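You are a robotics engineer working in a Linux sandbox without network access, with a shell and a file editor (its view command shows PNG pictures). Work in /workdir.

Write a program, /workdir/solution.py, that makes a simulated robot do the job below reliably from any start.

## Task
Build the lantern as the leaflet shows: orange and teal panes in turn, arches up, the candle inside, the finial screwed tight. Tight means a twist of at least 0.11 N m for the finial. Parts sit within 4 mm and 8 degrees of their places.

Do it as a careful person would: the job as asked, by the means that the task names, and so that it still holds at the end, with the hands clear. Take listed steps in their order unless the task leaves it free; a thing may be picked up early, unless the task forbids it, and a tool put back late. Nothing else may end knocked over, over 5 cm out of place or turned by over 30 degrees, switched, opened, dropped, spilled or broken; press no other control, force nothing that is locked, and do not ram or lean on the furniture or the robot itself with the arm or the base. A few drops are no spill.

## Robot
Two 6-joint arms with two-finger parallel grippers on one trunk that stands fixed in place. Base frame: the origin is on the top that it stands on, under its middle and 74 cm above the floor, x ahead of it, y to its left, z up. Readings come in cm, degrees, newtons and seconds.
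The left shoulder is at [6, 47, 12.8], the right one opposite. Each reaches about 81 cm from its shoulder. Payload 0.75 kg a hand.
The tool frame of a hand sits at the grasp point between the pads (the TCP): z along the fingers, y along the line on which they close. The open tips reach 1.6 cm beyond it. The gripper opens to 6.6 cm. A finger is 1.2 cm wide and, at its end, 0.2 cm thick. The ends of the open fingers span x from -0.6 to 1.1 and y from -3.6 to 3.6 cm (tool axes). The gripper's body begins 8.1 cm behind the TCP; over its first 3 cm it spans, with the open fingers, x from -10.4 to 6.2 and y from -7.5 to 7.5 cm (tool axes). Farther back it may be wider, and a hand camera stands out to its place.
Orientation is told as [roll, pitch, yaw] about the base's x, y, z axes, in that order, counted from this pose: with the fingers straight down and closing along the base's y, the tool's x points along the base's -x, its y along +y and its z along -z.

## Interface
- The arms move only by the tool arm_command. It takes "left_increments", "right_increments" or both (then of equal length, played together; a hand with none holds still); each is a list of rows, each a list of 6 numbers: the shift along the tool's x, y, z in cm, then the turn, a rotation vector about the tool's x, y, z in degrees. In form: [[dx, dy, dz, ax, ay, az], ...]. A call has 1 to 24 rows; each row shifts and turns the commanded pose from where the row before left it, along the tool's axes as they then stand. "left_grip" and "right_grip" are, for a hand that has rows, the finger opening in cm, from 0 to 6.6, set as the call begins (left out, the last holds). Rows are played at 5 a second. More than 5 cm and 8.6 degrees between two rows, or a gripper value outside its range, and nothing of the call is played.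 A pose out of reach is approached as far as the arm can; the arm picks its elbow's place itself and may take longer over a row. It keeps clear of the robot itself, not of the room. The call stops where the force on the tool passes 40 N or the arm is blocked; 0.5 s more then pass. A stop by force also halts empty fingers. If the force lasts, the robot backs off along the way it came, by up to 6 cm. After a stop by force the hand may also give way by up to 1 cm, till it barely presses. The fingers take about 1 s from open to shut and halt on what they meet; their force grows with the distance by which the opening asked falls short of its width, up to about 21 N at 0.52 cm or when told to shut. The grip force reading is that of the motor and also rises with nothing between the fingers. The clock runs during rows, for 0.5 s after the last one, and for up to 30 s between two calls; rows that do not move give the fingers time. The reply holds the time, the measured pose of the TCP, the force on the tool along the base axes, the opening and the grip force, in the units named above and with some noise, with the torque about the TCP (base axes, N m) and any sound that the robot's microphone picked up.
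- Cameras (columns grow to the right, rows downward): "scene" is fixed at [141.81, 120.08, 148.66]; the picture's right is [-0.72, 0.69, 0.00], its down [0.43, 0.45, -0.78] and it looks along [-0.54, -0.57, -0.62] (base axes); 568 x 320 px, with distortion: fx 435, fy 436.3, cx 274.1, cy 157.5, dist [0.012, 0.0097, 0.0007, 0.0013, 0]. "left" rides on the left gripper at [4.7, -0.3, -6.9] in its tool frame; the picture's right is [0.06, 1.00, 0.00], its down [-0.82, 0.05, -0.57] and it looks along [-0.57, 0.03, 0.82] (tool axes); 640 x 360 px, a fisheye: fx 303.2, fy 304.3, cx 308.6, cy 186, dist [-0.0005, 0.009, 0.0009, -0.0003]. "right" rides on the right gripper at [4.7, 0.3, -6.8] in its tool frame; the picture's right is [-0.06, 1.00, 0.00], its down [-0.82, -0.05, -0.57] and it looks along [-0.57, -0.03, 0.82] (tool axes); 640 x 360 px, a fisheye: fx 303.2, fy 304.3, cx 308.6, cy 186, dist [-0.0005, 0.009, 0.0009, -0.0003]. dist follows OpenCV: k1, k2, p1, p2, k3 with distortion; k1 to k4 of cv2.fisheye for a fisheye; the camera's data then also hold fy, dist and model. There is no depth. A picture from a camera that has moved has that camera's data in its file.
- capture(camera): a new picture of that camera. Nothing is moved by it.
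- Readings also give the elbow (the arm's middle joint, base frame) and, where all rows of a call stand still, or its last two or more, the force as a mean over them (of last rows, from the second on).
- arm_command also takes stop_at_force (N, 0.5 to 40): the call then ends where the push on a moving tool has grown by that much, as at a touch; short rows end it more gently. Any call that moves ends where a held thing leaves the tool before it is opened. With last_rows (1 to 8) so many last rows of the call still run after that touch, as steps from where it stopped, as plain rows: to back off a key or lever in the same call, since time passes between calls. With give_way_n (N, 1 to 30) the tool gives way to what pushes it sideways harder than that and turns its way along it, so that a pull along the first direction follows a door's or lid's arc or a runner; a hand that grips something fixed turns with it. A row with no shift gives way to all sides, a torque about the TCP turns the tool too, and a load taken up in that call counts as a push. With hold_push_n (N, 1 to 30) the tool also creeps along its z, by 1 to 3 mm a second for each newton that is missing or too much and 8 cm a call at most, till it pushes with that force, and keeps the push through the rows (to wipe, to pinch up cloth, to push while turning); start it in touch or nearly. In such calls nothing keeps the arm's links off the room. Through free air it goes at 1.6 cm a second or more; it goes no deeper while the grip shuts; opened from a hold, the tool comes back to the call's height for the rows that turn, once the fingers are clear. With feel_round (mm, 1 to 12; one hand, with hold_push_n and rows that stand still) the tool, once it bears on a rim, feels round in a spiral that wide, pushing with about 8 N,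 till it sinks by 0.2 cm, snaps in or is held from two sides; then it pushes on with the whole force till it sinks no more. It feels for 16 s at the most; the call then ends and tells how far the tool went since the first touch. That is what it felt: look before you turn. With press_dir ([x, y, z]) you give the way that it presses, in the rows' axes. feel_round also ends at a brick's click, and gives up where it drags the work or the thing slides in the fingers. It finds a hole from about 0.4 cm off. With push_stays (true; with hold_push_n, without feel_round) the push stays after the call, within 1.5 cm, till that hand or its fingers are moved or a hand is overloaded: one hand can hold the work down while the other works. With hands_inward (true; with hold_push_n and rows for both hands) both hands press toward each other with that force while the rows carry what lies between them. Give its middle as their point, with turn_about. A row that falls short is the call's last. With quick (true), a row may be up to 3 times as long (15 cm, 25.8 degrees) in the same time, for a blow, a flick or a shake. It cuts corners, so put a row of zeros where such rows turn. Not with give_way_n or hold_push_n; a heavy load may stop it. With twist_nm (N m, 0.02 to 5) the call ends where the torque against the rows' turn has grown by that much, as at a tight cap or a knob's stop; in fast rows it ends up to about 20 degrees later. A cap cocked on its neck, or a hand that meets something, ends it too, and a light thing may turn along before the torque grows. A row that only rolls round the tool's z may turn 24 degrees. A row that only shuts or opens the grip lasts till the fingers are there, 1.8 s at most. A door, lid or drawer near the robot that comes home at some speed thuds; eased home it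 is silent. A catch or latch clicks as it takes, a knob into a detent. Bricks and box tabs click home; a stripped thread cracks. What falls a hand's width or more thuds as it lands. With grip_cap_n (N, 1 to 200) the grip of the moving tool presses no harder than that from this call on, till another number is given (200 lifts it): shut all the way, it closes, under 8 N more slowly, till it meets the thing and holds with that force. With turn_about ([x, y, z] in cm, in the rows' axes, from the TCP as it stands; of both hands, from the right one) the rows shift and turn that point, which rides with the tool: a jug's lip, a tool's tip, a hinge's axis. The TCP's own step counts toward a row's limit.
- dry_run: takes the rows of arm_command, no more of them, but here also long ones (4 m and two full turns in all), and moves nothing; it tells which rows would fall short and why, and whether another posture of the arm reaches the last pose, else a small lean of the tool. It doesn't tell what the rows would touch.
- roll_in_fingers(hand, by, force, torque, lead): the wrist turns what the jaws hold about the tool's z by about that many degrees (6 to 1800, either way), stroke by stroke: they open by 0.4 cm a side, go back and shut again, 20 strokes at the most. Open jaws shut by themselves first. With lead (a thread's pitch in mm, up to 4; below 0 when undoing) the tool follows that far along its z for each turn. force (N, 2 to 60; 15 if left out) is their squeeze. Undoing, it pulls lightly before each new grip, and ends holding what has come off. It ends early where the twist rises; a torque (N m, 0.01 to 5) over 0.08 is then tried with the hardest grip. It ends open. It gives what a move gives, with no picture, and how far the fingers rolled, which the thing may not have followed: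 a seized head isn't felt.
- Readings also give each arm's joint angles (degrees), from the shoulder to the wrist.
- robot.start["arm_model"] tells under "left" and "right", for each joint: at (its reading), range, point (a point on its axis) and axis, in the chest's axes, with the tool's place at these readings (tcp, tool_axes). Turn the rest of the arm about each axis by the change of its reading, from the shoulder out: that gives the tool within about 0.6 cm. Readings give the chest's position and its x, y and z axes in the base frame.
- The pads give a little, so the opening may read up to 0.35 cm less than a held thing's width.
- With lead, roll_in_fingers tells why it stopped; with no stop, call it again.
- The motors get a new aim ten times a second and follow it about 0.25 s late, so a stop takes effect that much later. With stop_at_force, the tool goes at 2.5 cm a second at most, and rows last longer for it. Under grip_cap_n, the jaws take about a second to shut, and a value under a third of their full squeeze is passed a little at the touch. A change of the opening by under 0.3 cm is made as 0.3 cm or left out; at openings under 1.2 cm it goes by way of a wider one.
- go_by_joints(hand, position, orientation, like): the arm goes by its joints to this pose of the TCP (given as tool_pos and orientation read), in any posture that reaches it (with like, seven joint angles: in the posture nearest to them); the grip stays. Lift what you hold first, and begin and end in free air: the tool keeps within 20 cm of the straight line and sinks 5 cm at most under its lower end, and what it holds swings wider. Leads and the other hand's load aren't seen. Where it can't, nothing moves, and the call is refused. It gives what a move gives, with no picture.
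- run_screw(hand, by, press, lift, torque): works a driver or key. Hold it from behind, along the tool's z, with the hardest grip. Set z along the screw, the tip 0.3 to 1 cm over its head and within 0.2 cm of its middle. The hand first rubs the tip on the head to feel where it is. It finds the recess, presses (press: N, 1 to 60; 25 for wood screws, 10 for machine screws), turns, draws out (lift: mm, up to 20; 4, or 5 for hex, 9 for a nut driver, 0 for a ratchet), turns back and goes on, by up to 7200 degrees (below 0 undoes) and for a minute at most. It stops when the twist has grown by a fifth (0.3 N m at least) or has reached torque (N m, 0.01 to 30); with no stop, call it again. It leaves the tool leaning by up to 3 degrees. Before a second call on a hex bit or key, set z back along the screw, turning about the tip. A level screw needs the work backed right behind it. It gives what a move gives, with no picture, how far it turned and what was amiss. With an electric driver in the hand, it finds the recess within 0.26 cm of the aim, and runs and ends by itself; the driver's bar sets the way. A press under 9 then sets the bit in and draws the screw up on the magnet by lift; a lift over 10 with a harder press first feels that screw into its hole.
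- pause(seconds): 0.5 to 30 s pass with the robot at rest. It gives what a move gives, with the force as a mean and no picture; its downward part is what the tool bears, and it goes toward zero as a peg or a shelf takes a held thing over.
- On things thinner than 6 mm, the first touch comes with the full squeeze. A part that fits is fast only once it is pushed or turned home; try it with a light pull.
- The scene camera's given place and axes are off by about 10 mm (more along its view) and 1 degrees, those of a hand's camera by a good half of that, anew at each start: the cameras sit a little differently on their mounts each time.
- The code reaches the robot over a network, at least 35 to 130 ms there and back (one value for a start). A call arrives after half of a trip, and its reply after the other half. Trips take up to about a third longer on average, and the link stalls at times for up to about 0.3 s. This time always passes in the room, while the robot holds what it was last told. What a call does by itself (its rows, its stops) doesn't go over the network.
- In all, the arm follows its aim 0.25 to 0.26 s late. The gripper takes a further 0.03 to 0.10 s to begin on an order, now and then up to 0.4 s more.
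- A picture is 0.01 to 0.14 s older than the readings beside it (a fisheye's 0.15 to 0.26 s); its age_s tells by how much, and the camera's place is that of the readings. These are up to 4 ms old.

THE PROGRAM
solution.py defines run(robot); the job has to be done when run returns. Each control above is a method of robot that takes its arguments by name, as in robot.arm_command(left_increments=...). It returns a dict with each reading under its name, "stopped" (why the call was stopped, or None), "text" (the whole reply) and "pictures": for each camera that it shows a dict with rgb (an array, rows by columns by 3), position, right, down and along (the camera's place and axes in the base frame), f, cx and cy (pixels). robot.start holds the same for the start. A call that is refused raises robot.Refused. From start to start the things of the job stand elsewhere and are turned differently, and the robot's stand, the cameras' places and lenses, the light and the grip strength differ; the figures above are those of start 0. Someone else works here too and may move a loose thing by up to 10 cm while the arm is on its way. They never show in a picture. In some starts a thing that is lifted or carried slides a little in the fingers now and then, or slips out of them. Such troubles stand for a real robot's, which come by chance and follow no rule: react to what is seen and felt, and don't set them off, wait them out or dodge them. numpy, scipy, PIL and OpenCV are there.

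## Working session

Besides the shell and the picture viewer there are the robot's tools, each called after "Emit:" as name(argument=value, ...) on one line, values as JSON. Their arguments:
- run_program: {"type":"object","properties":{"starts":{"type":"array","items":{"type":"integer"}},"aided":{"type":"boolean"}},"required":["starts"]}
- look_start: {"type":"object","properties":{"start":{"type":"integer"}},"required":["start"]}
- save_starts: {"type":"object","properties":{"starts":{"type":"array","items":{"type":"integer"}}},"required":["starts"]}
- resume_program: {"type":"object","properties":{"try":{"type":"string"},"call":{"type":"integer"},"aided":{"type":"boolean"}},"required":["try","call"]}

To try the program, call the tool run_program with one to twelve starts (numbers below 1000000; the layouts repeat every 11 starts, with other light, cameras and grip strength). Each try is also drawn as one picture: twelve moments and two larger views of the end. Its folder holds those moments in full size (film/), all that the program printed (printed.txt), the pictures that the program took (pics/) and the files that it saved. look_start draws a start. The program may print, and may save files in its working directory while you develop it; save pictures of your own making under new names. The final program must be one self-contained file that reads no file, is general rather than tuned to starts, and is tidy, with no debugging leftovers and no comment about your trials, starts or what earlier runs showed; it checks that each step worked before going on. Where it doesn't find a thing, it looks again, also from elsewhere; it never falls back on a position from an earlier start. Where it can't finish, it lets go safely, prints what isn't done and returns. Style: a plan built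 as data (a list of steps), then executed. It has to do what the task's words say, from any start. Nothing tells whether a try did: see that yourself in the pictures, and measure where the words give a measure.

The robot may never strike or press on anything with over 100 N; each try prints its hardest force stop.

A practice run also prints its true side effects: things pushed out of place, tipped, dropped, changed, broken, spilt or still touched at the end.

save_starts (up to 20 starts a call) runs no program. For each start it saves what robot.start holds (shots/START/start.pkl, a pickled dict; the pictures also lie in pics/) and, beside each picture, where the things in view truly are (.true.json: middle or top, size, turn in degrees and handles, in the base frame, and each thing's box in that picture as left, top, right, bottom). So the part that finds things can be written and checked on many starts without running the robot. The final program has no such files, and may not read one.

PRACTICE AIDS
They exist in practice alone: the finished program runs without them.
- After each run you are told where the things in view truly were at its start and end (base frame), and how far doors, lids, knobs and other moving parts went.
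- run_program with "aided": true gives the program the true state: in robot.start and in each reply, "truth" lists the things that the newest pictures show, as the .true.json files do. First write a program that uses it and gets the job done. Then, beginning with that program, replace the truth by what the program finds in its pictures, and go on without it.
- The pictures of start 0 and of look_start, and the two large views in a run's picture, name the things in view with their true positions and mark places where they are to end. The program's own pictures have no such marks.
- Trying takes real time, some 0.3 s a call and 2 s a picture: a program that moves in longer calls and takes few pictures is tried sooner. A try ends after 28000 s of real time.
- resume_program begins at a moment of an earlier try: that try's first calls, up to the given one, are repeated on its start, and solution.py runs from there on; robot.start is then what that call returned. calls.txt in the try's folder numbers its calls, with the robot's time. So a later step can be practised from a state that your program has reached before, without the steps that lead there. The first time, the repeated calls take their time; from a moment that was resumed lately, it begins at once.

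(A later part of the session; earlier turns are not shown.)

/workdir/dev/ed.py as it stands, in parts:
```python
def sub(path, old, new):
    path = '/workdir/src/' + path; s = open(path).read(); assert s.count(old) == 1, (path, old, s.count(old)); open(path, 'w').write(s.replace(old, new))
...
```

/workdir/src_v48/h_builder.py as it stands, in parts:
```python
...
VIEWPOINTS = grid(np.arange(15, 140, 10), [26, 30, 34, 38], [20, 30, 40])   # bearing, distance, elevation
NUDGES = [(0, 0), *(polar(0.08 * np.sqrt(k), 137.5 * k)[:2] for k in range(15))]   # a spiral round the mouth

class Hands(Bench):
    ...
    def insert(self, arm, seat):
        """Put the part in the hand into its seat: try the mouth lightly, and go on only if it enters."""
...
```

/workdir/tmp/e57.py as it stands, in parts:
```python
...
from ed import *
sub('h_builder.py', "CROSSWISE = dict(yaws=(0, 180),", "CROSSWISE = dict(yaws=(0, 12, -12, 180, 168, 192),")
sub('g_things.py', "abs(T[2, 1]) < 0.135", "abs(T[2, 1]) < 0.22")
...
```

```bash
cd /workdir && python dev/stats.py 'check|sight|held|anchor|locate|roof |top' '05[67]*' | cut -c1-220 | head -60; python dev/pecks.py '05[67]*' 2>&1 | tail -15 | cut -c1-200; grep -h " tight " runs/057_*/notes.txt | awk '{printf "%s/%s ", $3,$4}'; python tmp/t54.py '057*' | cut -c1-160 | head -6
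```

```text
candle anchor                n= 60 min0 0.70 med [-0.01 -0.1   0.18 -0.06 -0.13  0.08] maxdev [0.4  0.54 0.36 0.53 0.63 1.  ]
candle check                 n= 12 min0 0.69 med [-0.01  0.    0.08 -0.01  0.07  0.  ] maxdev [0.12 0.08 0.04 0.45 0.41 0.01]
candle held                  n= 48 min0 0.57 med [ 0.    0.    0.   -0.02 -0.04  0.  ] maxdev [0.1  0.11 0.15 0.46 0.76 0.54]
candle sight base            n= 63 min0 0.80 med [ 0.    0.    0.   -0.01  0.01 -0.01] maxdev [0.11 0.15 0.12 0.28 0.28 0.22]
candle sight candle          n= 12 min0 0.77 med [ 0.14 -0.05  0.04  0.04  0.04  0.  ] maxdev [0.33 0.43 0.3  0.25 0.51 0.  ]
check finial anchor          n= 12 min0 0.76 med [ 0.14  0.23 -0.21 -0.07 -0.12  0.01] maxdev [0.25 0.22 0.23 0.38 0.61 0.82]
check finial check           n= 12 min0 0.54 med [-0.03  0.01 -0.01  0.09 -0.11  0.  ] maxdev [0.13 0.1  0.06 0.71 0.88 0.04]
check finial sight base      n= 12 min0 0.67 med [ 0.04 -0.3   0.51 -0.46 -0.09 -0.58] maxdev [0.43 0.19 0.3  1.09 0.85 1.08]
finial anchor                n= 24 min0 0.65 med [ 0.08 -0.17  0.2  -0.22  0.01 -0.1 ] maxdev [0.44 0.28 0.62 0.57 1.25 1.7 ]
finial held                  n= 24 min0 0.63 med [ 0.    0.    0.05 -0.06 -0.2  -0.04] maxdev [0.16 0.09 0.12 0.34 1.17 1.29]
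finial locate finial         n=  1 min0 0.88 med [ 18.81 -24.07] maxdev [0. 0.]
finial sight base            n= 24 min0 0.75 med [ 0.    0.01 -0.06  0.04 -0.01  0.1 ] maxdev [0.34 0.17 0.24 0.49 0.45 1.46]
finial sight finial          n= 19 min0 0.12 med [ 0.06 -0.04  0.05 -0.05 -0.26  0.  ] maxdev [1.76 1.4  0.56 0.58 0.48 0.  ]
look round locate base       n= 24 min0 0.64 med [17.13 -1.59] maxdev [4.98 6.93]
look round locate candle     n= 12 min0 0.71 med [  8.96 -17.07] maxdev [22.12 43.48]
look round locate finial     n= 12 min0 0.72 med [  5.63 -30.09] maxdev [28.08 63.83]
look round locate pane rack  n= 12 min0 0.69 med [25.64 19.67] maxdev [23.39 43.16]
look round locate post block n= 12 min0 0.77 med [ 21.39 -24.19] maxdev [17.25 51.71]
look round locate roof       n= 12 min0 0.80 med [ 7.4  20.86] maxdev [23.27 47.14]
pane anchor                  n=311 min0 0.65 med [ 0.03 -0.05  0.06 -0.11  0.01 -0.01] maxdev [0.51 0.6  0.8  1.06 1.49 1.24]
pane check                   n= 72 min0 0.70 med [-0.01  0.    0.02  0.03 -0.03 -0.07] maxdev [0.14 0.13 0.11 0.7  0.69 2.32]
pane held                    n=239 min0 0.59 med [ 0.    0.    0.02 -0.01  0.   -0.02] maxdev [0.2  0.06 0.44 0.81 4.73 0.69]
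pane sight base              n=311 min0 0.45 med [0.   0.   0.   0.   0.   0.01] maxdev [0.25 0.27 0.2  0.64 0.64 0.81]
pane sight pane rack         n= 72 min0 0.58 med [-0.01  0.01  0.01 -0.01 -0.01  0.03] maxdev [0.36 0.29 0.33 0.34 0.89 0.48]
post anchor                  n=364 min0 0.57 med [ 0.04 -0.14  0.17 -0.1  -0.12  0.08] maxdev [0.6  0.6  0.69 1.39 1.17 0.95]
post check                   n= 72 min0 0.62 med [ 0.01  0.02  0.02  0.06 -0.01 -0.03] maxdev [0.15 0.11 0.22 0.49 0.62 1.99]
post held                    n=292 min0 0.53 med [ 0.    0.    0.01 -0.01  0.08 -0.01] maxdev [0.15 0.11 0.27 0.89 4.21 3.99]
post sight base              n=364 min0 0.72 med [0. 0. 0. 0. 0. 0.] maxdev [0.22 0.17 0.27 1.03 0.68 0.45]
post sight post block        n= 72 min0 0.72 med [ 0.01  0.01 -0.01 -0.01 -0.02  0.  ] maxdev [0.2  0.3  0.22 0.47 0.35 0.45]
roof anchor                  n= 48 min0 0.60 med [ 0.03 -0.04  0.02  0.08 -0.01  0.2 ] maxdev [0.43 0.34 0.58 0.64 0.79 1.4 ]
roof check                   n= 13 min0 0.48 med [ 0.02  0.02 -0.12  0.    0.01 -0.01] maxdev [0.15 0.12 0.25 0.38 0.46 1.07]
roof held                    n= 36 min0 0.52 med [ 0.    0.   -0.01  0.01 -0.07  0.01] maxdev [0.09 0.09 0.14 0.51 1.15 2.  ]
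roof sight base              n= 12 min0 0.60 med [-0.01  0.04 -0.06 -0.03  0.12 -0.08] maxdev [0.11 0.12 0.17 0.56 0.29 0.29]
roof sight roof              n= 12 min0 0.77 med [ 0.07 -0.04 -0.04  0.11 -0.09  0.15] maxdev [0.17 0.29 0.33 0.3  0.23 0.19]
set base locate base         n=  2 min0 0.90 med [23.45 -4.47] maxdev [0.77 2.65]
set base sight base          n= 54 min0 0.12 med [-0.01  0.    0.01 -0.01  0.04  0.  ] maxdev [ 1.87  1.69  0.69  0.5   0.51 10.03]
straighten roof anchor       n= 50 min0 0.62 med [-0.05 -0.08  0.08 -0.29 -0.23 -0.65] maxdev [0.67 0.29 0.39 1.29 0.91 1.54]
straighten roof top          n= 13 min0 0.71 med [-0.08 -0.06  0.01  0.2   0.02 -0.9 ] maxdev [0.19 0.39 0.44 0.49 0.37 1.32]
candle 12 [(1, 12)]
   left mean [-0.01 -0.02  0.84 -0.09 -0.02 -0.05] sd [0.06 0.04 0.12 0.23 0.19 0.09]
post 72 [(1, 70), (2, 1), (4, 1)]
   left mean [ 0.01  0.03  1.09  0.1  -0.04  0.02] sd [0.05 0.03 0.2  0.26 0.28 0.4 ]
pane 72 [(1, 65), (2, 3), (4, 2), (7, 1), (9, 1)]
   left mean [ 0.000e+00 -1.000e-02  1.028e+01  2.000e-02  4.000e-02 -4.000e-02] sd [0.07 0.06 0.19 0.27 0.47 0.27]
roof 12 [(1, 12)]
   left mean [ 0.02  0.    0.23  0.12 -0.11 -0.01] sd [0.04 0.05 0.15 0.18 0.31 0.22]
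the finial 12 [(1, 12)]
056_start319 post 3 4 0.6 5 225 | 1.62 [11. 19. 13.] 74 | [0.03 0.03 1.41] 0.86
056_start327 orange pane 3 4 7.6 -10 0 | 2.09 [ 36. -12.  19.] 46 | [-0.07 -0.04 10.49] 0.75
056_start327 teal pane 1 7 3.3 0 0 | 2.42 [29. -5. 18.] 77 | [ 0.12 -0.05 10.55] 0.82
056_start327 teal pane 2 4 5.3 5 0 | 2.09 [  5. -17.  19.] 52 | [-0.   -0.07 10.34] 0.87
056_start327 teal pane 3 9 1.3 5 0 | 2.28 [  9. -10.  18.] 46 | [-0.06 -0.21 10.63] 0.77
7/-47.0 7/-61.0 7/-54.0 7/-100.0 7/-107.0 7/-61.0 057_start321 stud 0.68 dz stroke [-0.06 -0.08 -0.12 -0.09 -0.1  -0.11 -0.17] open [ 0.01  0.02  0.02  0.   -0.04 -0.01 -0.01]
057_start322 stud 0.74 dz stroke [-0.02 -0.1  -0.09 -0.13 -0.15 -0.08 -0.1 ] open [-0.02  0.    0.    0.    0.    0.    0.  ]
057_start323 stud 0.74 dz stroke [-0.09 -0.05 -0.11 -0.09 -0.11 -0.11 -0.09] open [ 0.03 -0.18 -0.01 -0.11  0.    0.    0.  ]
057_start324 stud 0.73 dz stroke [ 0.   -0.09 -0.08 -0.16 -0.15 -0.15 -0.18] open [ 0.    0.   -0.01 -0.01  0.   -0.15  0.01]
057_start325 stud 0.73 dz stroke [-0.03 -0.19 -0.19 -0.15 -0.16 -0.19 -0.16] open [ 0.    0.    0.   -0.01 -0.01 -0.01 -0.11]
057_start326 stud 0.74 dz stroke [-0.06 -0.16 -0.07 -0.14 -0.13 -0.08 -0.2 ] open [ 0.01 -0.02  0.    0.   -0.02  0.01  0.04]
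```

```bash
cd /workdir && awk '/-- orange pane 3/,/-- the roof/' runs/056_start327/notes.txt | grep -v "anchor\|== state" | cut -c1-130 | grep "^[0-9]*--\|settled\|left\|sink 10\|check\|watch" | head -120
```

```text
365-- orange pane 3
376  watch 2.09 [ 36. -12.  19.] 46
385  settled [-0.08  0.02 11.14 -0.15  0.24 -0.05]
386  sink 10.4 [-0.05  0.04 11.02  0.7  -0.08  0.11] 
387  sink 10.4 [ 0.08  0.22 11.03  1.52 -0.65  0.03] 
391  settled [ 0.03  0.03 11.17 -0.02  0.1   0.08]
392  sink 10.4 [ 0.03  0.11 11.03  0.7  -0.1  -0.07] 
393  sink 10.4 [ 0.06  0.25 11.01  1.51 -0.47  0.18] 
399  settled [-0.08  0.07 11.42  0.03  0.04 -0.1 ]
400  sink 10.4 [ 0.04  0.16 11.06  0.76 -0.26 -0.07] 
401  sink 10.4 [ 0.07  0.26 11.05  1.34 -0.54  0.09] 
409  settled [ 0.09 -0.08 11.09 -0.12 -0.07 -0.11]
410  sink 10.4 [-0.   -0.03 10.51 -0.09  0.06  0.18] 
412  left [-0.07 -0.04 10.49  0.01  0.37  0.13]
419  left [0.12 0.01 0.03 0.36 0.03 0.63]
424  check 0.83 118 [ 0.09  0.02  0.04  0.1   0.33 -0.46]
426-- teal pane 1
437  watch 2.42 [29. -5. 18.] 77
444  settled [-0.02 -0.01 11.1  -0.13  0.38  0.12]
445  sink 10.4 [ 0.08  0.07 10.92  0.45 -0.27 -0.3 ] 
446  sink 10.4 [ 0.13  0.35 10.96  1.61 -0.62 -0.24] 
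451  settled [-0.02  0.   11.29 -0.12  0.08 -0.21]
452  sink 10.4 [ 0.04  0.19 10.93  0.76 -0.35 -0.19] 
453  sink 10.4 [ 0.12  0.38 10.96  1.4  -0.52 -0.31] 
457  settled [-0.08  0.07 11.43  0.02 -0.09 -0.07]
458  sink 10.4 [ 0.    0.24 10.96  0.8  -0.3   0.14] 
459  sink 10.4 [ 0.07  0.41 10.93  1.5  -0.51 -0.  ] 
466  settled [-0.02 -0.08 11.27 -0.07  0.12  0.01]
467  sink 10.4 [ 0.04  0.21 10.97  0.88 -0.34  0.06] 
468  sink 10.4 [ 0.09  0.41 11.    1.68 -0.59  0.09] 
476  settled [ 0.13  0.17 11.51  0.21 -0.15  0.1 ]
477  sink 10.4 [ 0.14  0.27 10.96  0.77 -0.39  0.03] 
478  sink 10.4 [ 0.14  0.39 10.95  1.55 -0.77  0.08] 
485  settled [-0.14 -0.02 11.31 -0.05 -0.   -0.28]
486  sink 10.4 [ 0.02  0.15 10.99  0.47 -0.29 -0.19] 
487  sink 10.4 [ 0.05  0.32 10.99  1.5  -0.7   0.02] 
491  settled [ 0.16 -0.11 11.49  0.15 -0.01 -0.04]
492  sink 10.4 [ 0.04  0.04 10.61  0.15 -0.   -0.07] 
494  left [ 0.12 -0.05 10.55  0.31  0.16 -0.08]
500  left [ 0.09 -0.05  0.23 -0.29  0.65  0.57]
505  check 0.94 95 [-0.    0.02 -0.    0.04  0.32  0.21]
507-- teal pane 2
517  watch 2.09 [  5. -17.  19.] 52
526  settled [ 0.03  0.04 11.18 -0.29 -0.02 -0.12]
527  sink 10.4 [ 0.05  0.01 10.96  0.36  0.44 -0.13] 
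528  sink 10.4 [-0.15  0.11 10.95  1.29  0.77  0.07] 
536  settled [-0.05  0.   11.29 -0.   -0.03  0.  ]
537  sink 10.4 [-0.14  0.09 11.32  1.13  0.68  0.16] 
538  sink 10.4 [-0.3   0.3  11.31  1.81  1.18  0.11] 
543  settled [-0.07  0.04 11.31  0.01 -0.04  0.19]
544  sink 10.4 [-0.06  0.04 10.99  0.32  0.35  0.08] 
545  sink 10.4 [-0.15  0.21 11.02  1.26  0.91  0.  ] 
550  settled [ 0.01 -0.07 11.17 -0.04 -0.09  0.07]
551  sink 10.4 [ 0.04  0.02 10.34 -0.03 -0.05  0.17] 
553  left [-0.   -0.07 10.34 -0.02 -0.21  0.13]
561  left [-0.1   0.14  0.04  1.08  0.29  0.03]
566  check 0.77 117 [-0.04  0.09  0.04  0.23 -0.08  0.16]
568-- teal pane 3
577  watch 2.28 [  9. -10.  18.] 46
586  settled [ 0.04  0.08 11.12  0.12  0.15  0.01]
587  sink 10.4 [-0.01  0.08 11.06  0.34 -0.5   0.15] 
588  sink 10.4 [ 0.08  0.09 11.12  0.55 -1.37  0.11] 
596  settled [-0.06 -0.01 11.23  0.05  0.26  0.12]
597  sink 10.4 [ 0.06  0.   11.15  0.3  -0.67  0.15] 
598  sink 10.4 [ 0.19  0.1  11.09  0.56 -1.4   0.1 ] 
603  settled [-0.01  0.06 11.19 -0.14  0.12 -0.05]
604  sink 10.4 [ 0.04  0.02 11.09  0.09 -0.55 -0.05] 
605  sink 10.4 [ 0.07  0.07 11.1   0.34 -1.3   0.14] 
613  settled [ 0.03 -0.15 11.14 -0.17  0.13  0.18]
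614  sink 10.4 [ 0.08 -0.02 11.1   0.19 -0.82  0.03] 
615  sink 10.4 [ 0.11 -0.   11.11  0.29 -1.14  0.  ] 
623  settled [ 0.08  0.13 11.42  0.02 -0.    0.01]
624  sink 10.4 [ 0.07  0.03 11.14  0.19 -0.91  0.05] 
625  sink 10.4 [ 0.11  0.06 11.15  0.39 -1.41  0.02] 
630  settled [-0.12 -0.03 11.24  0.09  0.01  0.12]
631  sink 10.4 [ 0.01  0.01 11.06  0.32 -0.73 -0.09] 
632  sink 10.4 [ 0.1   0.05 11.08  0.46 -1.34 -0.13] 
637  settled [ 0.15 -0.07 11.38  0.02  0.04  0.05]
638  sink 10.4 [ 0.11  0.09 11.17  0.37 -1.03  0.24] 
639  sink 10.4 [ 0.13  0.09 11.15  0.61 -1.69  0.21] 
644  settled [-0.03  0.16 11.34 -0.13 -0.06  0.  ]
645  sink 10.4 [ 0.09  0.04 11.12  0.21 -0.91  0.08] 
646  sink 10.4 [ 0.16  0.08 11.09  0.45 -1.68  0.1 ] 
654  settled [-0.02 -0.22 11.15 -0.03  0.03 -0.04]
655  sink 10.4 [ 0.01 -0.06 10.54 -0.1   0.22 -0.09] 
657  left [-0.06 -0.21 10.63 -0.09  0.32 -0.22]
664  left [-0.15 -0.15  0.31  0.14  0.11 -0.78]
669  check 0.83 72 [-0.04 -0.02  0.05 -0.15 -0.38  0.03]
670-- the roof
```

```bash
cd /workdir && cat dev/pecks.py | head -40; python dev/pecks.py '04[2-8]*' 2>&1 | tail -40 | cut -c1-150; python dev/pecks.py '05[1-3]*' 2>&1 | tail -24 | cut -c1-150
```

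```text
import sys,glob,re,numpy as np
from collections import Counter
rows=[]
for pat in sys.argv[1:]:
  for f in sorted(glob.glob('/workdir/runs/'+pat+'/notes.txt')):
    cur=None
    for l in open(f):
        m=re.match(r'\d+-- (.*)',l)
        if m: cur=dict(run=f.split('/')[-2],name=m.group(1),settled=[],left=[],held=[],watch=None,grasp=None); rows.append(cur); continue
        if cur is None: continue
        v=re.search(r'\[([^\]]*)\]',l)
        if ' settled ' in l: cur['settled'].append(np.array(v.group(1).split(),float))
        if ' left ' in l and v: cur['left'].append(np.array(v.group(1).split(),float))
        if '  watch ' in l: cur['watch']=l.split('watch')[1].strip()
        if '  grasp ' in l: cur['grasp']=l.split('grasp')[1].strip()
        if '  held ' in l: cur['held'].append(float(l.split()[2]))
for kind in ('candle','post','pane','roof','the finial'):
    r=[x for x in rows if kind in x['name'] and x['settled']]
    print(kind,len(r),sorted(Counter(len(x['settled']) for x in r).items()))
    L=np.array([x['left'][0] for x in r if x['left']])
    if len(L): print('   left mean',L.mean(0).round(2),'sd',L.std(0).round(2))
for x in rows:
    if len(x['settled'])>=3: print(x['run'],x['name'],len(x['settled']),x['grasp'],'|',x['watch'],'|',x['left'][-2][:3] if len(x['left'])>1 else '',x['held'][0])
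candle 27 [(1, 26), (2, 1)]
   left mean [ 0.    0.    0.89 -0.02 -0.02 -0.  ] sd [0.04 0.06 0.16 0.37 0.2  0.11]
post 156 [(1, 150), (2, 5), (3, 1)]
   left mean [ 0.01  0.03  1.15  0.18 -0.04  0.09] sd [0.05 0.04 0.17 0.34 0.3  0.38]
pane 156 [(1, 145), (2, 7), (3, 2), (5, 1), (8, 1)]
   left mean [ 0.000e+00 -0.000e+00  1.026e+01  1.000e-02 -2.000e-02 -5.000e-02] sd [0.07 0.06 0.18 0.32 0.38 0.22]
roof 26 [(1, 26)]
   left mean [ 0.01 -0.    0.19  0.13 -0.01  0.01] sd [0.04 0.05 0.14 0.28 0.23 0.13]
the finial 25 [(1, 23), (2, 2)]
042_start264 teal pane 2 3 7.9 10 0 | 2.28 [ 25. -16.  17.] 57 | [ 0.18  0.04 10.02] 0.83
046_start271 teal pane 1 8 3.0 0 180 | 2.55 [ 16. -10.  20.] 66 | [ 0.1  -0.21 10.31] 0.85
046_start271 teal pane 2 5 2.7 0 180 | 2.09 [  3. -14.  19.] 31 | [-0.04 -0.25 10.57] 0.61
047_start281 post 1 3 1.5 0 225 | 1.05 [38. 17. 21.] 16 | [-0.19 -0.16  1.17] 0.65
048_start288 teal pane 1 3 3.2 0 180 | 2.55 [29. -6. 18.] 74 | [-0.09  0.04 10.37] 0.83
candle 18 [(1, 18)]
   left mean [-0.01 -0.01  0.83 -0.17  0.05  0.02] sd [0.04 0.06 0.12 0.28 0.18 0.08]
post 108 [(1, 106), (2, 2)]
   left mean [ 0.01  0.03  1.1   0.08 -0.    0.08] sd [0.04 0.04 0.19 0.37 0.37 0.39]
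pane 108 [(1, 105), (2, 2), (6, 1)]
   left mean [ 0.000e+00  1.000e-02  1.026e+01  2.000e-02 -1.000e-02 -2.000e-02] sd [0.06 0.07 0.18 0.33 0.38 0.22]
roof 23 [(1, 23)]
   left mean [ 0.   -0.01  0.24  0.03  0.06  0.06] sd [0.06 0.06 0.11 0.26 0.28 0.16]
the finial 16 [(1, 16)]
052_start311 teal pane 2 6 10.1 20 0 | 2.42 [30.  3. 18.] 104 | [-0.19 -0.14 10.41] 0.82
```

```bash
cd /workdir && python - <<'E'
import sys; sys.path.insert(0,'dev')
from ed import *
sub('h_builder.py', "for k in range(15))]", "for k in range(21))]")
E
python dev/final.py && cp solution.py tmp/final_v49.py && rm -rf src_v49 && cp -r src src_v49 && python -c "
import importlib.util as u
s=u.spec_from_file_location('s','solution.py'); m=u.module_from_spec(s); s.loader.exec_module(m); print(len(m.PLAN), len(m.NUDGES))" && grep -n "#" solution.py | grep -v "# ----" | cut -c1-170
```

```text
1863 lines; longest 132 ; over 125: 8
20 22
19:# Poses: 4 x 4 matrices, centimetres and degrees
113:# The arms
117:FINGERTIP = shift(0.25, 0.0, 1.6)          # the middle of the fingertips in the tool frame
118:JOINT_PLAY = np.array([0.12, 0.6, 0.4, 0.2, 0.25, 0.15])   # lag of each joint behind its aim
121:BEARING = 20.0                             # N; more than the joints' friction shows in free air
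122:LEAST_ROOM, MOST_ROOM = 10.0, 23.0         # for the upper arm to lean out sideways
134:        self.load = None                   # the part in the hand
135:        self.watching = None               # while it watches the other hand: the lantern's pose as it sees it
136:        self.errors = np.zeros(15)         # joint offsets, sag, turn of the camera's mount
142:        self.eye = inverse(self.pose) @ eye   # the camera, seen from the fingertips
262:        widening = 0.2 * np.linalg.norm(way) + 0.06 * swing   # of the gap to the mast, from an end that is close to it
373:# Shapes: edges (point and direction) to match, and convex solids that hide edges
493:# The parts of the kit
558:# Where the leaflet may stand, leaning away: ahead of the work, or behind the mast
569:# Pictures of the hand cameras, and fitting shapes to them
723:# Calibration: the camera against the fingertips, and the joints against the lantern's base
782:# The things on the table, and how a hand keeps clear of them
791:        self.parts = dict(parts)           # key: (shape, seat)
887:# Finding things on the table
967:    elif thing.pose is not None:           # of turns that look alike, the one that it had
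989:        return MOST_ROOM                   # the scene camera looks in from that side
1011:# The kinds of parts: how each is held and how deep it goes in
1024:    width: float                           # as the fingers read it
1025:    depth: float                           # how deep it is put into its seat
1028:    foot: float = 0.0                      # half the width of its foot
1029:    tips: tuple = (0.0, 0.0)               # how far the fingertips go beside and beyond the grip height
1030:    drop: float = 0.0                      # how high over its seat it is let go
1031:    slide: float = 0.0                     # the allowance for its sliding down in the fingers
1052:# A part that has fallen over: how it is held then, and the ways it may lie
1076:# The workbench: what stands where, and looking for it
1080:LOOKOUTS = [[(10, 26, 90), (14, 24, 135), (18, 21, 180), (30, 24, 180), (30, 6, 180)],   # x, out to the side, yaw
1082:AROUND_BASE = [(140, 4, 17), (140, 2, 10), (70, 5, 17), (70, 2, 10), (0, 2, 10), (0, 4, 17)]   # yaw, set back, height
1083:FOUND = 0.55                               # the share of its edges that shows a thing is there
1084:SEEN = 0.45                                # the same where it is known to be near
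1100:        self.colours = {}                  # of the panes in the rack
1240:# Taking parts and putting them in
1243:HOVER = 0.8                                # a part is brought at least this high over the mouth of its seat
1244:PADS = shift(z=-0.8)                       # where a part swings in the fingers
1246:VIEWPOINTS = grid(np.arange(15, 140, 10), [26, 30, 34, 38], [20, 30, 40])   # bearing, distance, elevation
1247:NUDGES = [(0, 0), *(polar(0.08 * np.sqrt(k), 137.5 * k)[:2] for k in range(21))]   # a spiral round the mouth
1569:# The steps of the leaflet
1572:LEAST_SWING = 8                            # the base cannot be turned by less
1575:STROKE = 150                               # the last joint turns this far either way
1576:TIGHT = 0.17                               # N m over the wrist's own friction
1596:            aslant = np.radians(30 - np.abs(wrap(yaw - towards, 60)))    # the farthest pane; a slant lets the hand lean
1859:        except Exception as trouble:       # whatever ends the job, let go safely
```

Emit:
run_program(starts=[329,330,331,332,333,334])

```text
start 329: the program ran to its end; ended at 1288 s after 727 calls; force stops 0; side effects: none; picture: runs/058_start329/film.png
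truly, at the start (base frame, cm): lantern base middle [19.6, -4.1, 1.3], turned 72.0 degrees; lantern post middle [23.3, -34.6, 7.1], turned 143.0 degrees; orange pane middle [23.6, 11.8, 5.9], turned 167.0 degrees; lantern post middle [26.3, -30.6, 7.1], turned 143.0 degrees; orange pane middle [24.4, 15.3, 5.9], turned 167.0 degrees; lantern post middle [29.3, -26.6, 7.1], turned 143.0 degrees; orange pane middle [25.2, 18.8, 5.9], turned 167.0 degrees; lantern post middle [19.3, -31.6, 7.1], turned 143.0 degrees; teal pane middle [26.0, 22.3, 5.9], turned 167.0 degrees; lantern post middle [22.3, -27.6, 7.1], turned 143.0 degrees; teal pane middle [26.9, 25.8, 5.9], turned 167.0 degrees; lantern post middle [25.3, -23.6, 7.1], turned 143.0 degrees; teal pane middle [27.7, 29.3, 5.9], turned 167.0 degrees; battery candle middle [4.7, -21.3, 3.9], turned 83.0 degrees; lantern roof middle [3.0, 21.2, 4.1], turned 87.0 degrees; finial middle [12.9, -33.4, 1.9], turned 98.0 degrees
truly, at the end (base frame, cm): lantern base middle [18.6, 1.5, 1.3], turned 51.0 degrees; lantern post middle [20.8, -4.6, 7.3], turned 170.0 degrees; orange pane middle [23.9, 3.4, 8.0], turned -70.0 degrees; lantern post middle [25.0, 0.4, 7.3], turned -130.0 degrees; lantern post middle [22.7, 6.5, 7.3], turned 50.0 degrees; orange pane middle [17.6, -4.0, 8.0], turned 170.0 degrees; lantern post middle [14.4, -3.5, 7.3], turned -130.0 degrees; teal pane middle [19.5, 7.0, 8.0], turned 170.0 degrees; lantern post middle [16.3, 7.5, 7.3], turned 110.0 degrees; teal pane middle [22.8, -2.2, 8.0], turned 50.0 degrees; lantern roof middle [18.6, 1.4, 16.7], turned 111.0 degrees; finial middle [18.6, 1.4, 21.8], turned -26.0 degrees; post block middle [24.3, -29.1, 1.2], turned 53.0 degrees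; pane rack middle [25.6, 20.5, 1.1], turned 77.0 degrees
The lantern is built.

start 330: the program ran to its end; ended at 1238 s after 703 calls; force stops 0; side effects: none; picture: runs/058_start330/film.png
truly, at the start (base frame, cm): lantern base middle [18.3, -3.8, 1.3], turned 104.0 degrees; lantern post middle [28.2, -33.6, 7.1], turned 161.0 degrees; orange pane middle [28.2, 15.8, 5.9], turned -173.0 degrees; lantern post middle [29.9, -28.8, 7.1], turned 161.0 degrees; orange pane middle [27.8, 19.4, 5.9], turned -173.0 degrees; lantern post middle [31.5, -24.1, 7.1], turned 161.0 degrees; orange pane middle [27.3, 23.0, 5.9], turned -173.0 degrees; lantern post middle [23.5, -31.9, 7.1], turned 161.0 degrees; teal pane middle [26.9, 26.5, 5.9], turned -173.0 degrees; lantern post middle [25.2, -27.2, 7.1], turned 161.0 degrees; teal pane middle [26.5, 30.1, 5.9], turned -173.0 degrees; lantern post middle [26.8, -22.5, 7.1], turned 161.0 degrees; teal pane middle [26.0, 33.7, 5.9], turned -173.0 degrees; battery candle middle [11.3, -20.9, 3.9], turned 87.0 degrees; lantern roof middle [5.7, 22.6, 4.1], turned 88.0 degrees; finial middle [16.6, -33.1, 1.9], turned 88.0 degrees
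truly, at the end (base frame, cm): lantern base middle [17.9, 0.9, 1.3], turned 105.0 degrees; lantern post middle [13.3, -3.7, 7.3], turned -135.0 degrees; orange pane middle [19.4, 6.3, 8.0], turned 164.0 degrees; lantern post middle [16.2, 7.2, 7.3], turned 105.0 degrees; orange pane middle [21.8, -3.0, 8.0], turned -135.0 degrees; lantern post middle [19.6, -5.4, 7.3], turned 165.0 degrees; lantern post middle [24.2, -0.8, 7.3], turned -136.0 degrees; teal pane middle [16.4, -4.5, 8.0], turned -15.0 degrees; lantern post middle [22.5, 5.5, 7.3], turned 164.0 degrees; teal pane middle [23.3, 2.3, 8.0], turned 105.0 degrees; lantern roof middle [18.0, 0.9, 16.7], turned 105.0 degrees; finial middle [18.0, 0.9, 21.8], turned -92.0 degrees; post block middle [27.4, -28.1, 1.2], turned 70.0 degrees; pane rack middle [27.1, 24.9, 1.1], turned 97.0 degrees
The lantern is built.

start 331: the program ran to its end; ended at 1357 s after 730 calls; force stops 0; side effects: none; picture: runs/058_start331/film.png
truly, at the start (base frame, cm): lantern base middle [17.4, -2.2, 1.3], turned 56.0 degrees; lantern post middle [26.9, -30.1, 7.1], turned 169.0 degrees; orange pane middle [32.2, 17.8, 5.9], turned -160.0 degrees; lantern post middle [27.8, -25.2, 7.1], turned 169.0 degrees; orange pane middle [31.0, 21.1, 5.9], turned -160.0 degrees; lantern post middle [28.8, -20.3, 7.1], turned 169.0 degrees; orange pane middle [29.7, 24.5, 5.9], turned -160.0 degrees; lantern post middle [22.0, -29.1, 7.1], turned 169.0 degrees; teal pane middle [28.5, 27.9, 5.9], turned -160.0 degrees; lantern post middle [22.9, -24.2, 7.1], turned 169.0 degrees; teal pane middle [27.2, 31.3, 5.9], turned -160.0 degrees; lantern post middle [23.9, -19.3, 7.1], turned 169.0 degrees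; teal pane middle [26.0, 34.6, 5.9], turned -160.0 degrees; battery candle middle [12.6, -24.4, 3.9], turned 126.0 degrees; lantern roof middle [2.8, 20.0, 4.1], turned 93.0 degrees; finial middle [3.3, -29.0, 1.9], turned 62.0 degrees
truly, at the end (base frame, cm): lantern base middle [17.8, 1.4, 1.3], turned 56.0 degrees; lantern post middle [20.7, -4.5, 7.3], turned 176.0 degrees; orange pane middle [22.9, 3.7, 8.0], turned 116.0 degrees; lantern post middle [24.3, 0.9, 7.3], turned -124.0 degrees; lantern post middle [21.4, 6.7, 7.3], turned 56.0 degrees; orange pane middle [17.4, -4.2, 8.0], turned -4.0 degrees; lantern post middle [14.2, -4.0, 7.3], turned -124.0 degrees; teal pane middle [18.3, 6.9, 8.0], turned 176.0 degrees; lantern post middle [15.0, 7.1, 7.3], turned 116.0 degrees; teal pane middle [22.4, -1.8, 8.0], turned 56.0 degrees; lantern roof middle [17.7, 1.3, 16.7], turned 116.0 degrees; finial middle [17.7, 1.3, 21.8], turned -167.0 degrees; pane rack middle [29.1, 26.2, 1.1], turned 110.0 degrees; post block middle [25.4, -24.7, 1.2], turned 79.0 degrees
The lantern is built.

start 332: the program ran to its end; ended at 1339 s after 723 calls; force stops 0; side effects: none; picture: runs/058_start332/film.png
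truly, at the start (base frame, cm): lantern base middle [14.7, -7.2, 1.3], turned 86.0 degrees; lantern post middle [26.0, -33.0, 7.1], turned 151.0 degrees; orange pane middle [24.3, 11.5, 5.9], turned 158.0 degrees; lantern post middle [28.4, -28.7, 7.1], turned 151.0 degrees; orange pane middle [25.7, 14.8, 5.9], turned 158.0 degrees; lantern post middle [30.9, -24.3, 7.1], turned 151.0 degrees; orange pane middle [27.0, 18.1, 5.9], turned 158.0 degrees; lantern post middle [21.6, -30.6, 7.1], turned 151.0 degrees; teal pane middle [28.4, 21.5, 5.9], turned 158.0 degrees; lantern post middle [24.1, -26.2, 7.1], turned 151.0 degrees; teal pane middle [29.7, 24.8, 5.9], turned 158.0 degrees; lantern post middle [26.5, -21.9, 7.1], turned 151.0 degrees; teal pane middle [31.0, 28.2, 5.9], turned 158.0 degrees; battery candle middle [-1.7, -14.9, 3.9], turned 78.0 degrees; lantern roof middle [2.3, 24.1, 4.1], turned 77.0 degrees; finial middle [4.9, -30.7, 1.9], turned 99.0 degrees
truly, at the end (base frame, cm): lantern base middle [16.8, 1.0, 1.3], turned 105.0 degrees; lantern post middle [12.2, -3.5, 7.3], turned -135.0 degrees; orange pane middle [18.3, 6.4, 8.0], turned 165.0 degrees; lantern post middle [15.1, 7.3, 7.3], turned 105.0 degrees; orange pane middle [20.8, -2.9, 8.0], turned 44.0 degrees; lantern post middle [18.5, -5.2, 7.3], turned 165.0 degrees; lantern post middle [23.1, -0.6, 7.3], turned -135.0 degrees; teal pane middle [15.4, -4.4, 8.0], turned 164.0 degrees; lantern post middle [21.4, 5.6, 7.3], turned 165.0 degrees; teal pane middle [22.2, 2.4, 8.0], turned 106.0 degrees; lantern roof middle [16.7, 1.0, 16.7], turned 46.0 degrees; finial middle [16.7, 1.0, 21.8], turned -110.0 degrees; post block middle [26.2, -27.5, 1.2], turned 61.0 degrees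; pane rack middle [27.7, 19.8, 1.1], turned 68.0 degrees
The lantern is built.

start 333: the program ran to its end; ended at 1400 s after 721 calls; force stops 0; side effects: none; picture: runs/058_start333/film.png
truly, at the start (base frame, cm): lantern base middle [15.0, 4.0, 1.3], turned -89.0 degrees; lantern post middle [3.9, 28.4, 7.1], turned 17.0 degrees; orange pane middle [4.3, -9.8, 5.9], turned -14.0 degrees; lantern post middle [5.4, 23.6, 7.1], turned 17.0 degrees; orange pane middle [3.4, -13.3, 5.9], turned -14.0 degrees; lantern post middle [6.8, 18.9, 7.1], turned 17.0 degrees; orange pane middle [2.6, -16.8, 5.9], turned -14.0 degrees; lantern post middle [8.7, 29.9, 7.1], turned 17.0 degrees; teal pane middle [1.7, -20.2, 5.9], turned -14.0 degrees; lantern post middle [10.2, 25.1, 7.1], turned 17.0 degrees; teal pane middle [0.8, -23.7, 5.9], turned -14.0 degrees; lantern post middle [11.6, 20.3, 7.1], turned 17.0 degrees; teal pane middle [-0.1, -27.2, 5.9], turned -14.0 degrees; battery candle middle [26.6, 23.1, 3.9], turned -78.0 degrees; lantern roof middle [30.1, -23.0, 4.1], turned -69.0 degrees; finial middle [33.1, 26.0, 1.9], turned -107.0 degrees
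truly, at the end (base frame, cm): lantern base middle [16.4, -1.6, 1.3], turned -98.0 degrees; lantern post middle [11.4, 2.4, 7.3], turned 142.0 degrees; orange pane middle [20.0, 2.7, 8.0], turned -38.0 degrees; lantern post middle [10.4, -4.0, 7.3], turned 81.0 degrees; orange pane middle [10.9, -0.8, 8.0], turned -98.0 degrees; lantern post middle [15.5, -8.0, 7.3], turned -99.0 degrees; orange pane middle [18.5, -6.8, 8.0], turned -158.0 degrees; lantern post middle [17.4, 4.8, 7.3], turned 82.0 degrees; teal pane middle [14.5, 3.6, 8.0], turned -158.0 degrees; lantern post middle [22.5, 0.8, 7.3], turned 21.0 degrees; teal pane middle [12.9, -6.0, 8.0], turned 142.0 degrees; lantern post middle [21.5, -5.6, 7.3], turned -38.0 degrees; teal pane middle [22.0, -2.5, 8.0], turned 82.0 degrees; lantern roof middle [16.5, -1.7, 16.7], turned -39.0 degrees; finial middle [16.5, -1.7, 21.8], turned 11.0 degrees; post block middle [7.8, 24.4, 1.2], turned -73.0 degrees
The lantern is built.

start 334: the program ran to its end; ended at 1372 s after 766 calls; force stops 0; side effects: none; picture: runs/058_start334/film.png
truly, at the start (base frame, cm): lantern base middle [19.5, 3.9, 1.3], turned -113.0 degrees; lantern post middle [6.3, 30.7, 7.1], turned -7.0 degrees; orange pane middle [2.7, -10.3, 5.9], turned -7.0 degrees; lantern post middle [5.6, 25.7, 7.1], turned -7.0 degrees; orange pane middle [2.2, -13.9, 5.9], turned -7.0 degrees; lantern post middle [5.0, 20.8, 7.1], turned -7.0 degrees; orange pane middle [1.8, -17.4, 5.9], turned -7.0 degrees; lantern post middle [11.3, 30.1, 7.1], turned -7.0 degrees; teal pane middle [1.3, -21.0, 5.9], turned -7.0 degrees; lantern post middle [10.6, 25.1, 7.1], turned -7.0 degrees; teal pane middle [0.8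, -24.6, 5.9], turned -7.0 degrees; lantern post middle [10.0, 20.1, 7.1], turned -7.0 degrees; teal pane middle [0.4, -28.2, 5.9], turned -7.0 degrees; battery candle middle [19.7, 26.3, 3.9], turned -114.0 degrees; lantern roof middle [21.1, -26.4, 4.1], turned -100.0 degrees; finial middle [30.4, 29.3, 1.9], turned -112.0 degrees
truly, at the end (base frame, cm): lantern base middle [16.8, -1.6, 1.3], turned -110.0 degrees; lantern post middle [12.7, 3.4, 7.3], turned 10.0 degrees; orange pane middle [21.2, 1.9, 8.0], turned -50.0 degrees; lantern post middle [10.4, -2.7, 7.3], turned 69.0 degrees; orange pane middle [11.6, 0.4, 8.0], turned -110.0 degrees; lantern post middle [14.6, -7.7, 7.3], turned 9.0 degrees; orange pane middle [17.7, -7.1, 8.0], turned -171.0 degrees; lantern post middle [19.1, 4.5, 7.3], turned -51.0 degrees; teal pane middle [16.0, 3.9, 8.0], turned 9.0 degrees; lantern post middle [23.2, -0.5, 7.3], turned -110.0 degrees; teal pane middle [12.5, -5.1, 8.0], turned 129.0 degrees; lantern post middle [21.0, -6.6, 7.3], turned -170.0 degrees; teal pane middle [22.1, -3.6, 8.0], turned 70.0 degrees; lantern roof middle [16.9, -1.6, 16.7], turned -53.0 degrees; finial middle [16.9, -1.6, 21.8], turned 10.0 degrees; post block middle [8.1, 25.6, 1.2], turned -97.0 degrees
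The lantern is built.
```

```bash
cd /workdir && ls runs/058_start329 && ls runs/058_start329/film | head -30 && ls runs/058_start329/pics | tail -6 && tail -3 runs/058_start329/calls.txt | cut -c1-300 && cat runs/058_start329/printed.txt | cut -c1-300; ls dev; sed -n 1,30p dev/off.py | cut -c1-200
```

```text
calls.txt
film
film.png
pics
printed.txt
solution.py
00_0s.png
01_48s.png
02_76s.png
03_156s.png
04_234s.png
05_333s.png
06_420s.png
07_577s.png
08_795s.png
09_1030s.png
10_1146s.png
11_1288s.png
773_right.json
773_right.png
774_left.json
774_left.png
775_right.json
775_right.png
725 1279.8 s arm_command
726 1285.2 s arm_command
727 1288.2 s arm_command
The lantern is built.
build.sh
e1.py
e10.py
e11.py
e12.py
e13.py
e14.py
e15.py
e16.py
e17.py
e18.py
e19.py
e2.py
e20.py
e21.py
e22.py
e3.py
e4.py
e5.py
e6.py
e7.py
e8.py
e9.py
ed.py
final.py
fitbase.py
fitfinger.py
inject.py
kin_test.py
lib0.py
log.py
main.py
mastgap.py
mont.py
moved.py
off.py
pecks.py
plot.py
sfit.py
sim.py
simr.py
slides.py
stats.py
sums.py
t_find.py
t_tint.py
vis0.py
import os
if os.path.exists('/workdir/tmp/m.png'): os.remove('/workdir/tmp/m.png')
import glob, pickle, copy, json, sys, os
for _f in sorted(glob.glob('/workdir/src/[a-y]_*.py')): exec(compile(open(_f).read(), _f, 'exec'))
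def note(*a): print(*a)
np.set_printoptions(suppress=True, precision=3, linewidth=160)
class FakeRobot:
    def __init__(s, start): s.start = start
def shots(n): return pickle.load(open('/workdir/shots/%d/start.pkl' % n, 'rb'))
def old_views(run, start):
    rb = FakeRobot(shots(start)); arms = {s: Arm(rb, s) for s in ('left', 'right')}; V = {}
    for n, r in pickle.load(open('/workdir/runs/%s/log.pkl' % run, 'rb')):
        side = list(r['pictures'])[0]; arms[side].take(r['move']); V[n] = View(r['pictures'][side], arms[side]); V[n].truth = r.get('truth')
    return arms, V
def overlay(v, items, sc=2, crop=None, gamma=0.7, blockers=None):
    im = cv2.resize(np.clip(255 * (v.rgb[:, :, ::-1] / 255.) ** gamma, 0, 255).astype(np.uint8), None, fx=sc, fy=sc, interpolation=cv2.INTER_CUBIC)
    allp = []
    for (shape, T), col in zip(items, [(0, 255, 0), (255, 0, 255), (255, 255, 0), (0, 0, 255)] * 9):
        E = v.visible(shape, T, blockers or []); uv = v.project(apply(T, E[:, :3])); allp.append(uv)
        for u in uv: cv2.circle(im, tuple(int(x) for x in ((u + .5) * sc - .5) * 16), 13, col, -1, cv2.LINE_AA, 4)
    if crop is not None:
        if len(crop) == 2:
            c = (np.vstack(allp).min(0) + np.vstack(allp).max(0)) / 2 if len(np.vstack(allp)) else np.array([320, 180])
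            x0 = int(np.clip(c[0] - crop[0] / 2, 0, 640 - crop[0])); y0 = int(np.clip(c[1] - crop[1] / 2, 0, 360 - crop[1])); crop = (x0, y0, x0 + crop[0], y0 + crop[1])
        im = im[int(crop[1] * sc):int(crop[1] * sc) + int((crop[3] - crop[1]) * sc), int(crop[0] * sc):int(crop[0] * sc) + int((crop[2] - crop[0]) * sc)]
    return im
def sheet(ims, cols, path='/workdir/tmp/m.png'):
    h = max(i.shape[0] for i in ims); w = max(i.shape[1] for i in ims)
    ims = [cv2.copyMakeBorder(i, 0, h - i.shape[0], 0, w - i.shape[1], 0) for i in ims]
    while len(ims) % cols: ims.append(np.zeros_like(ims[0]))
```

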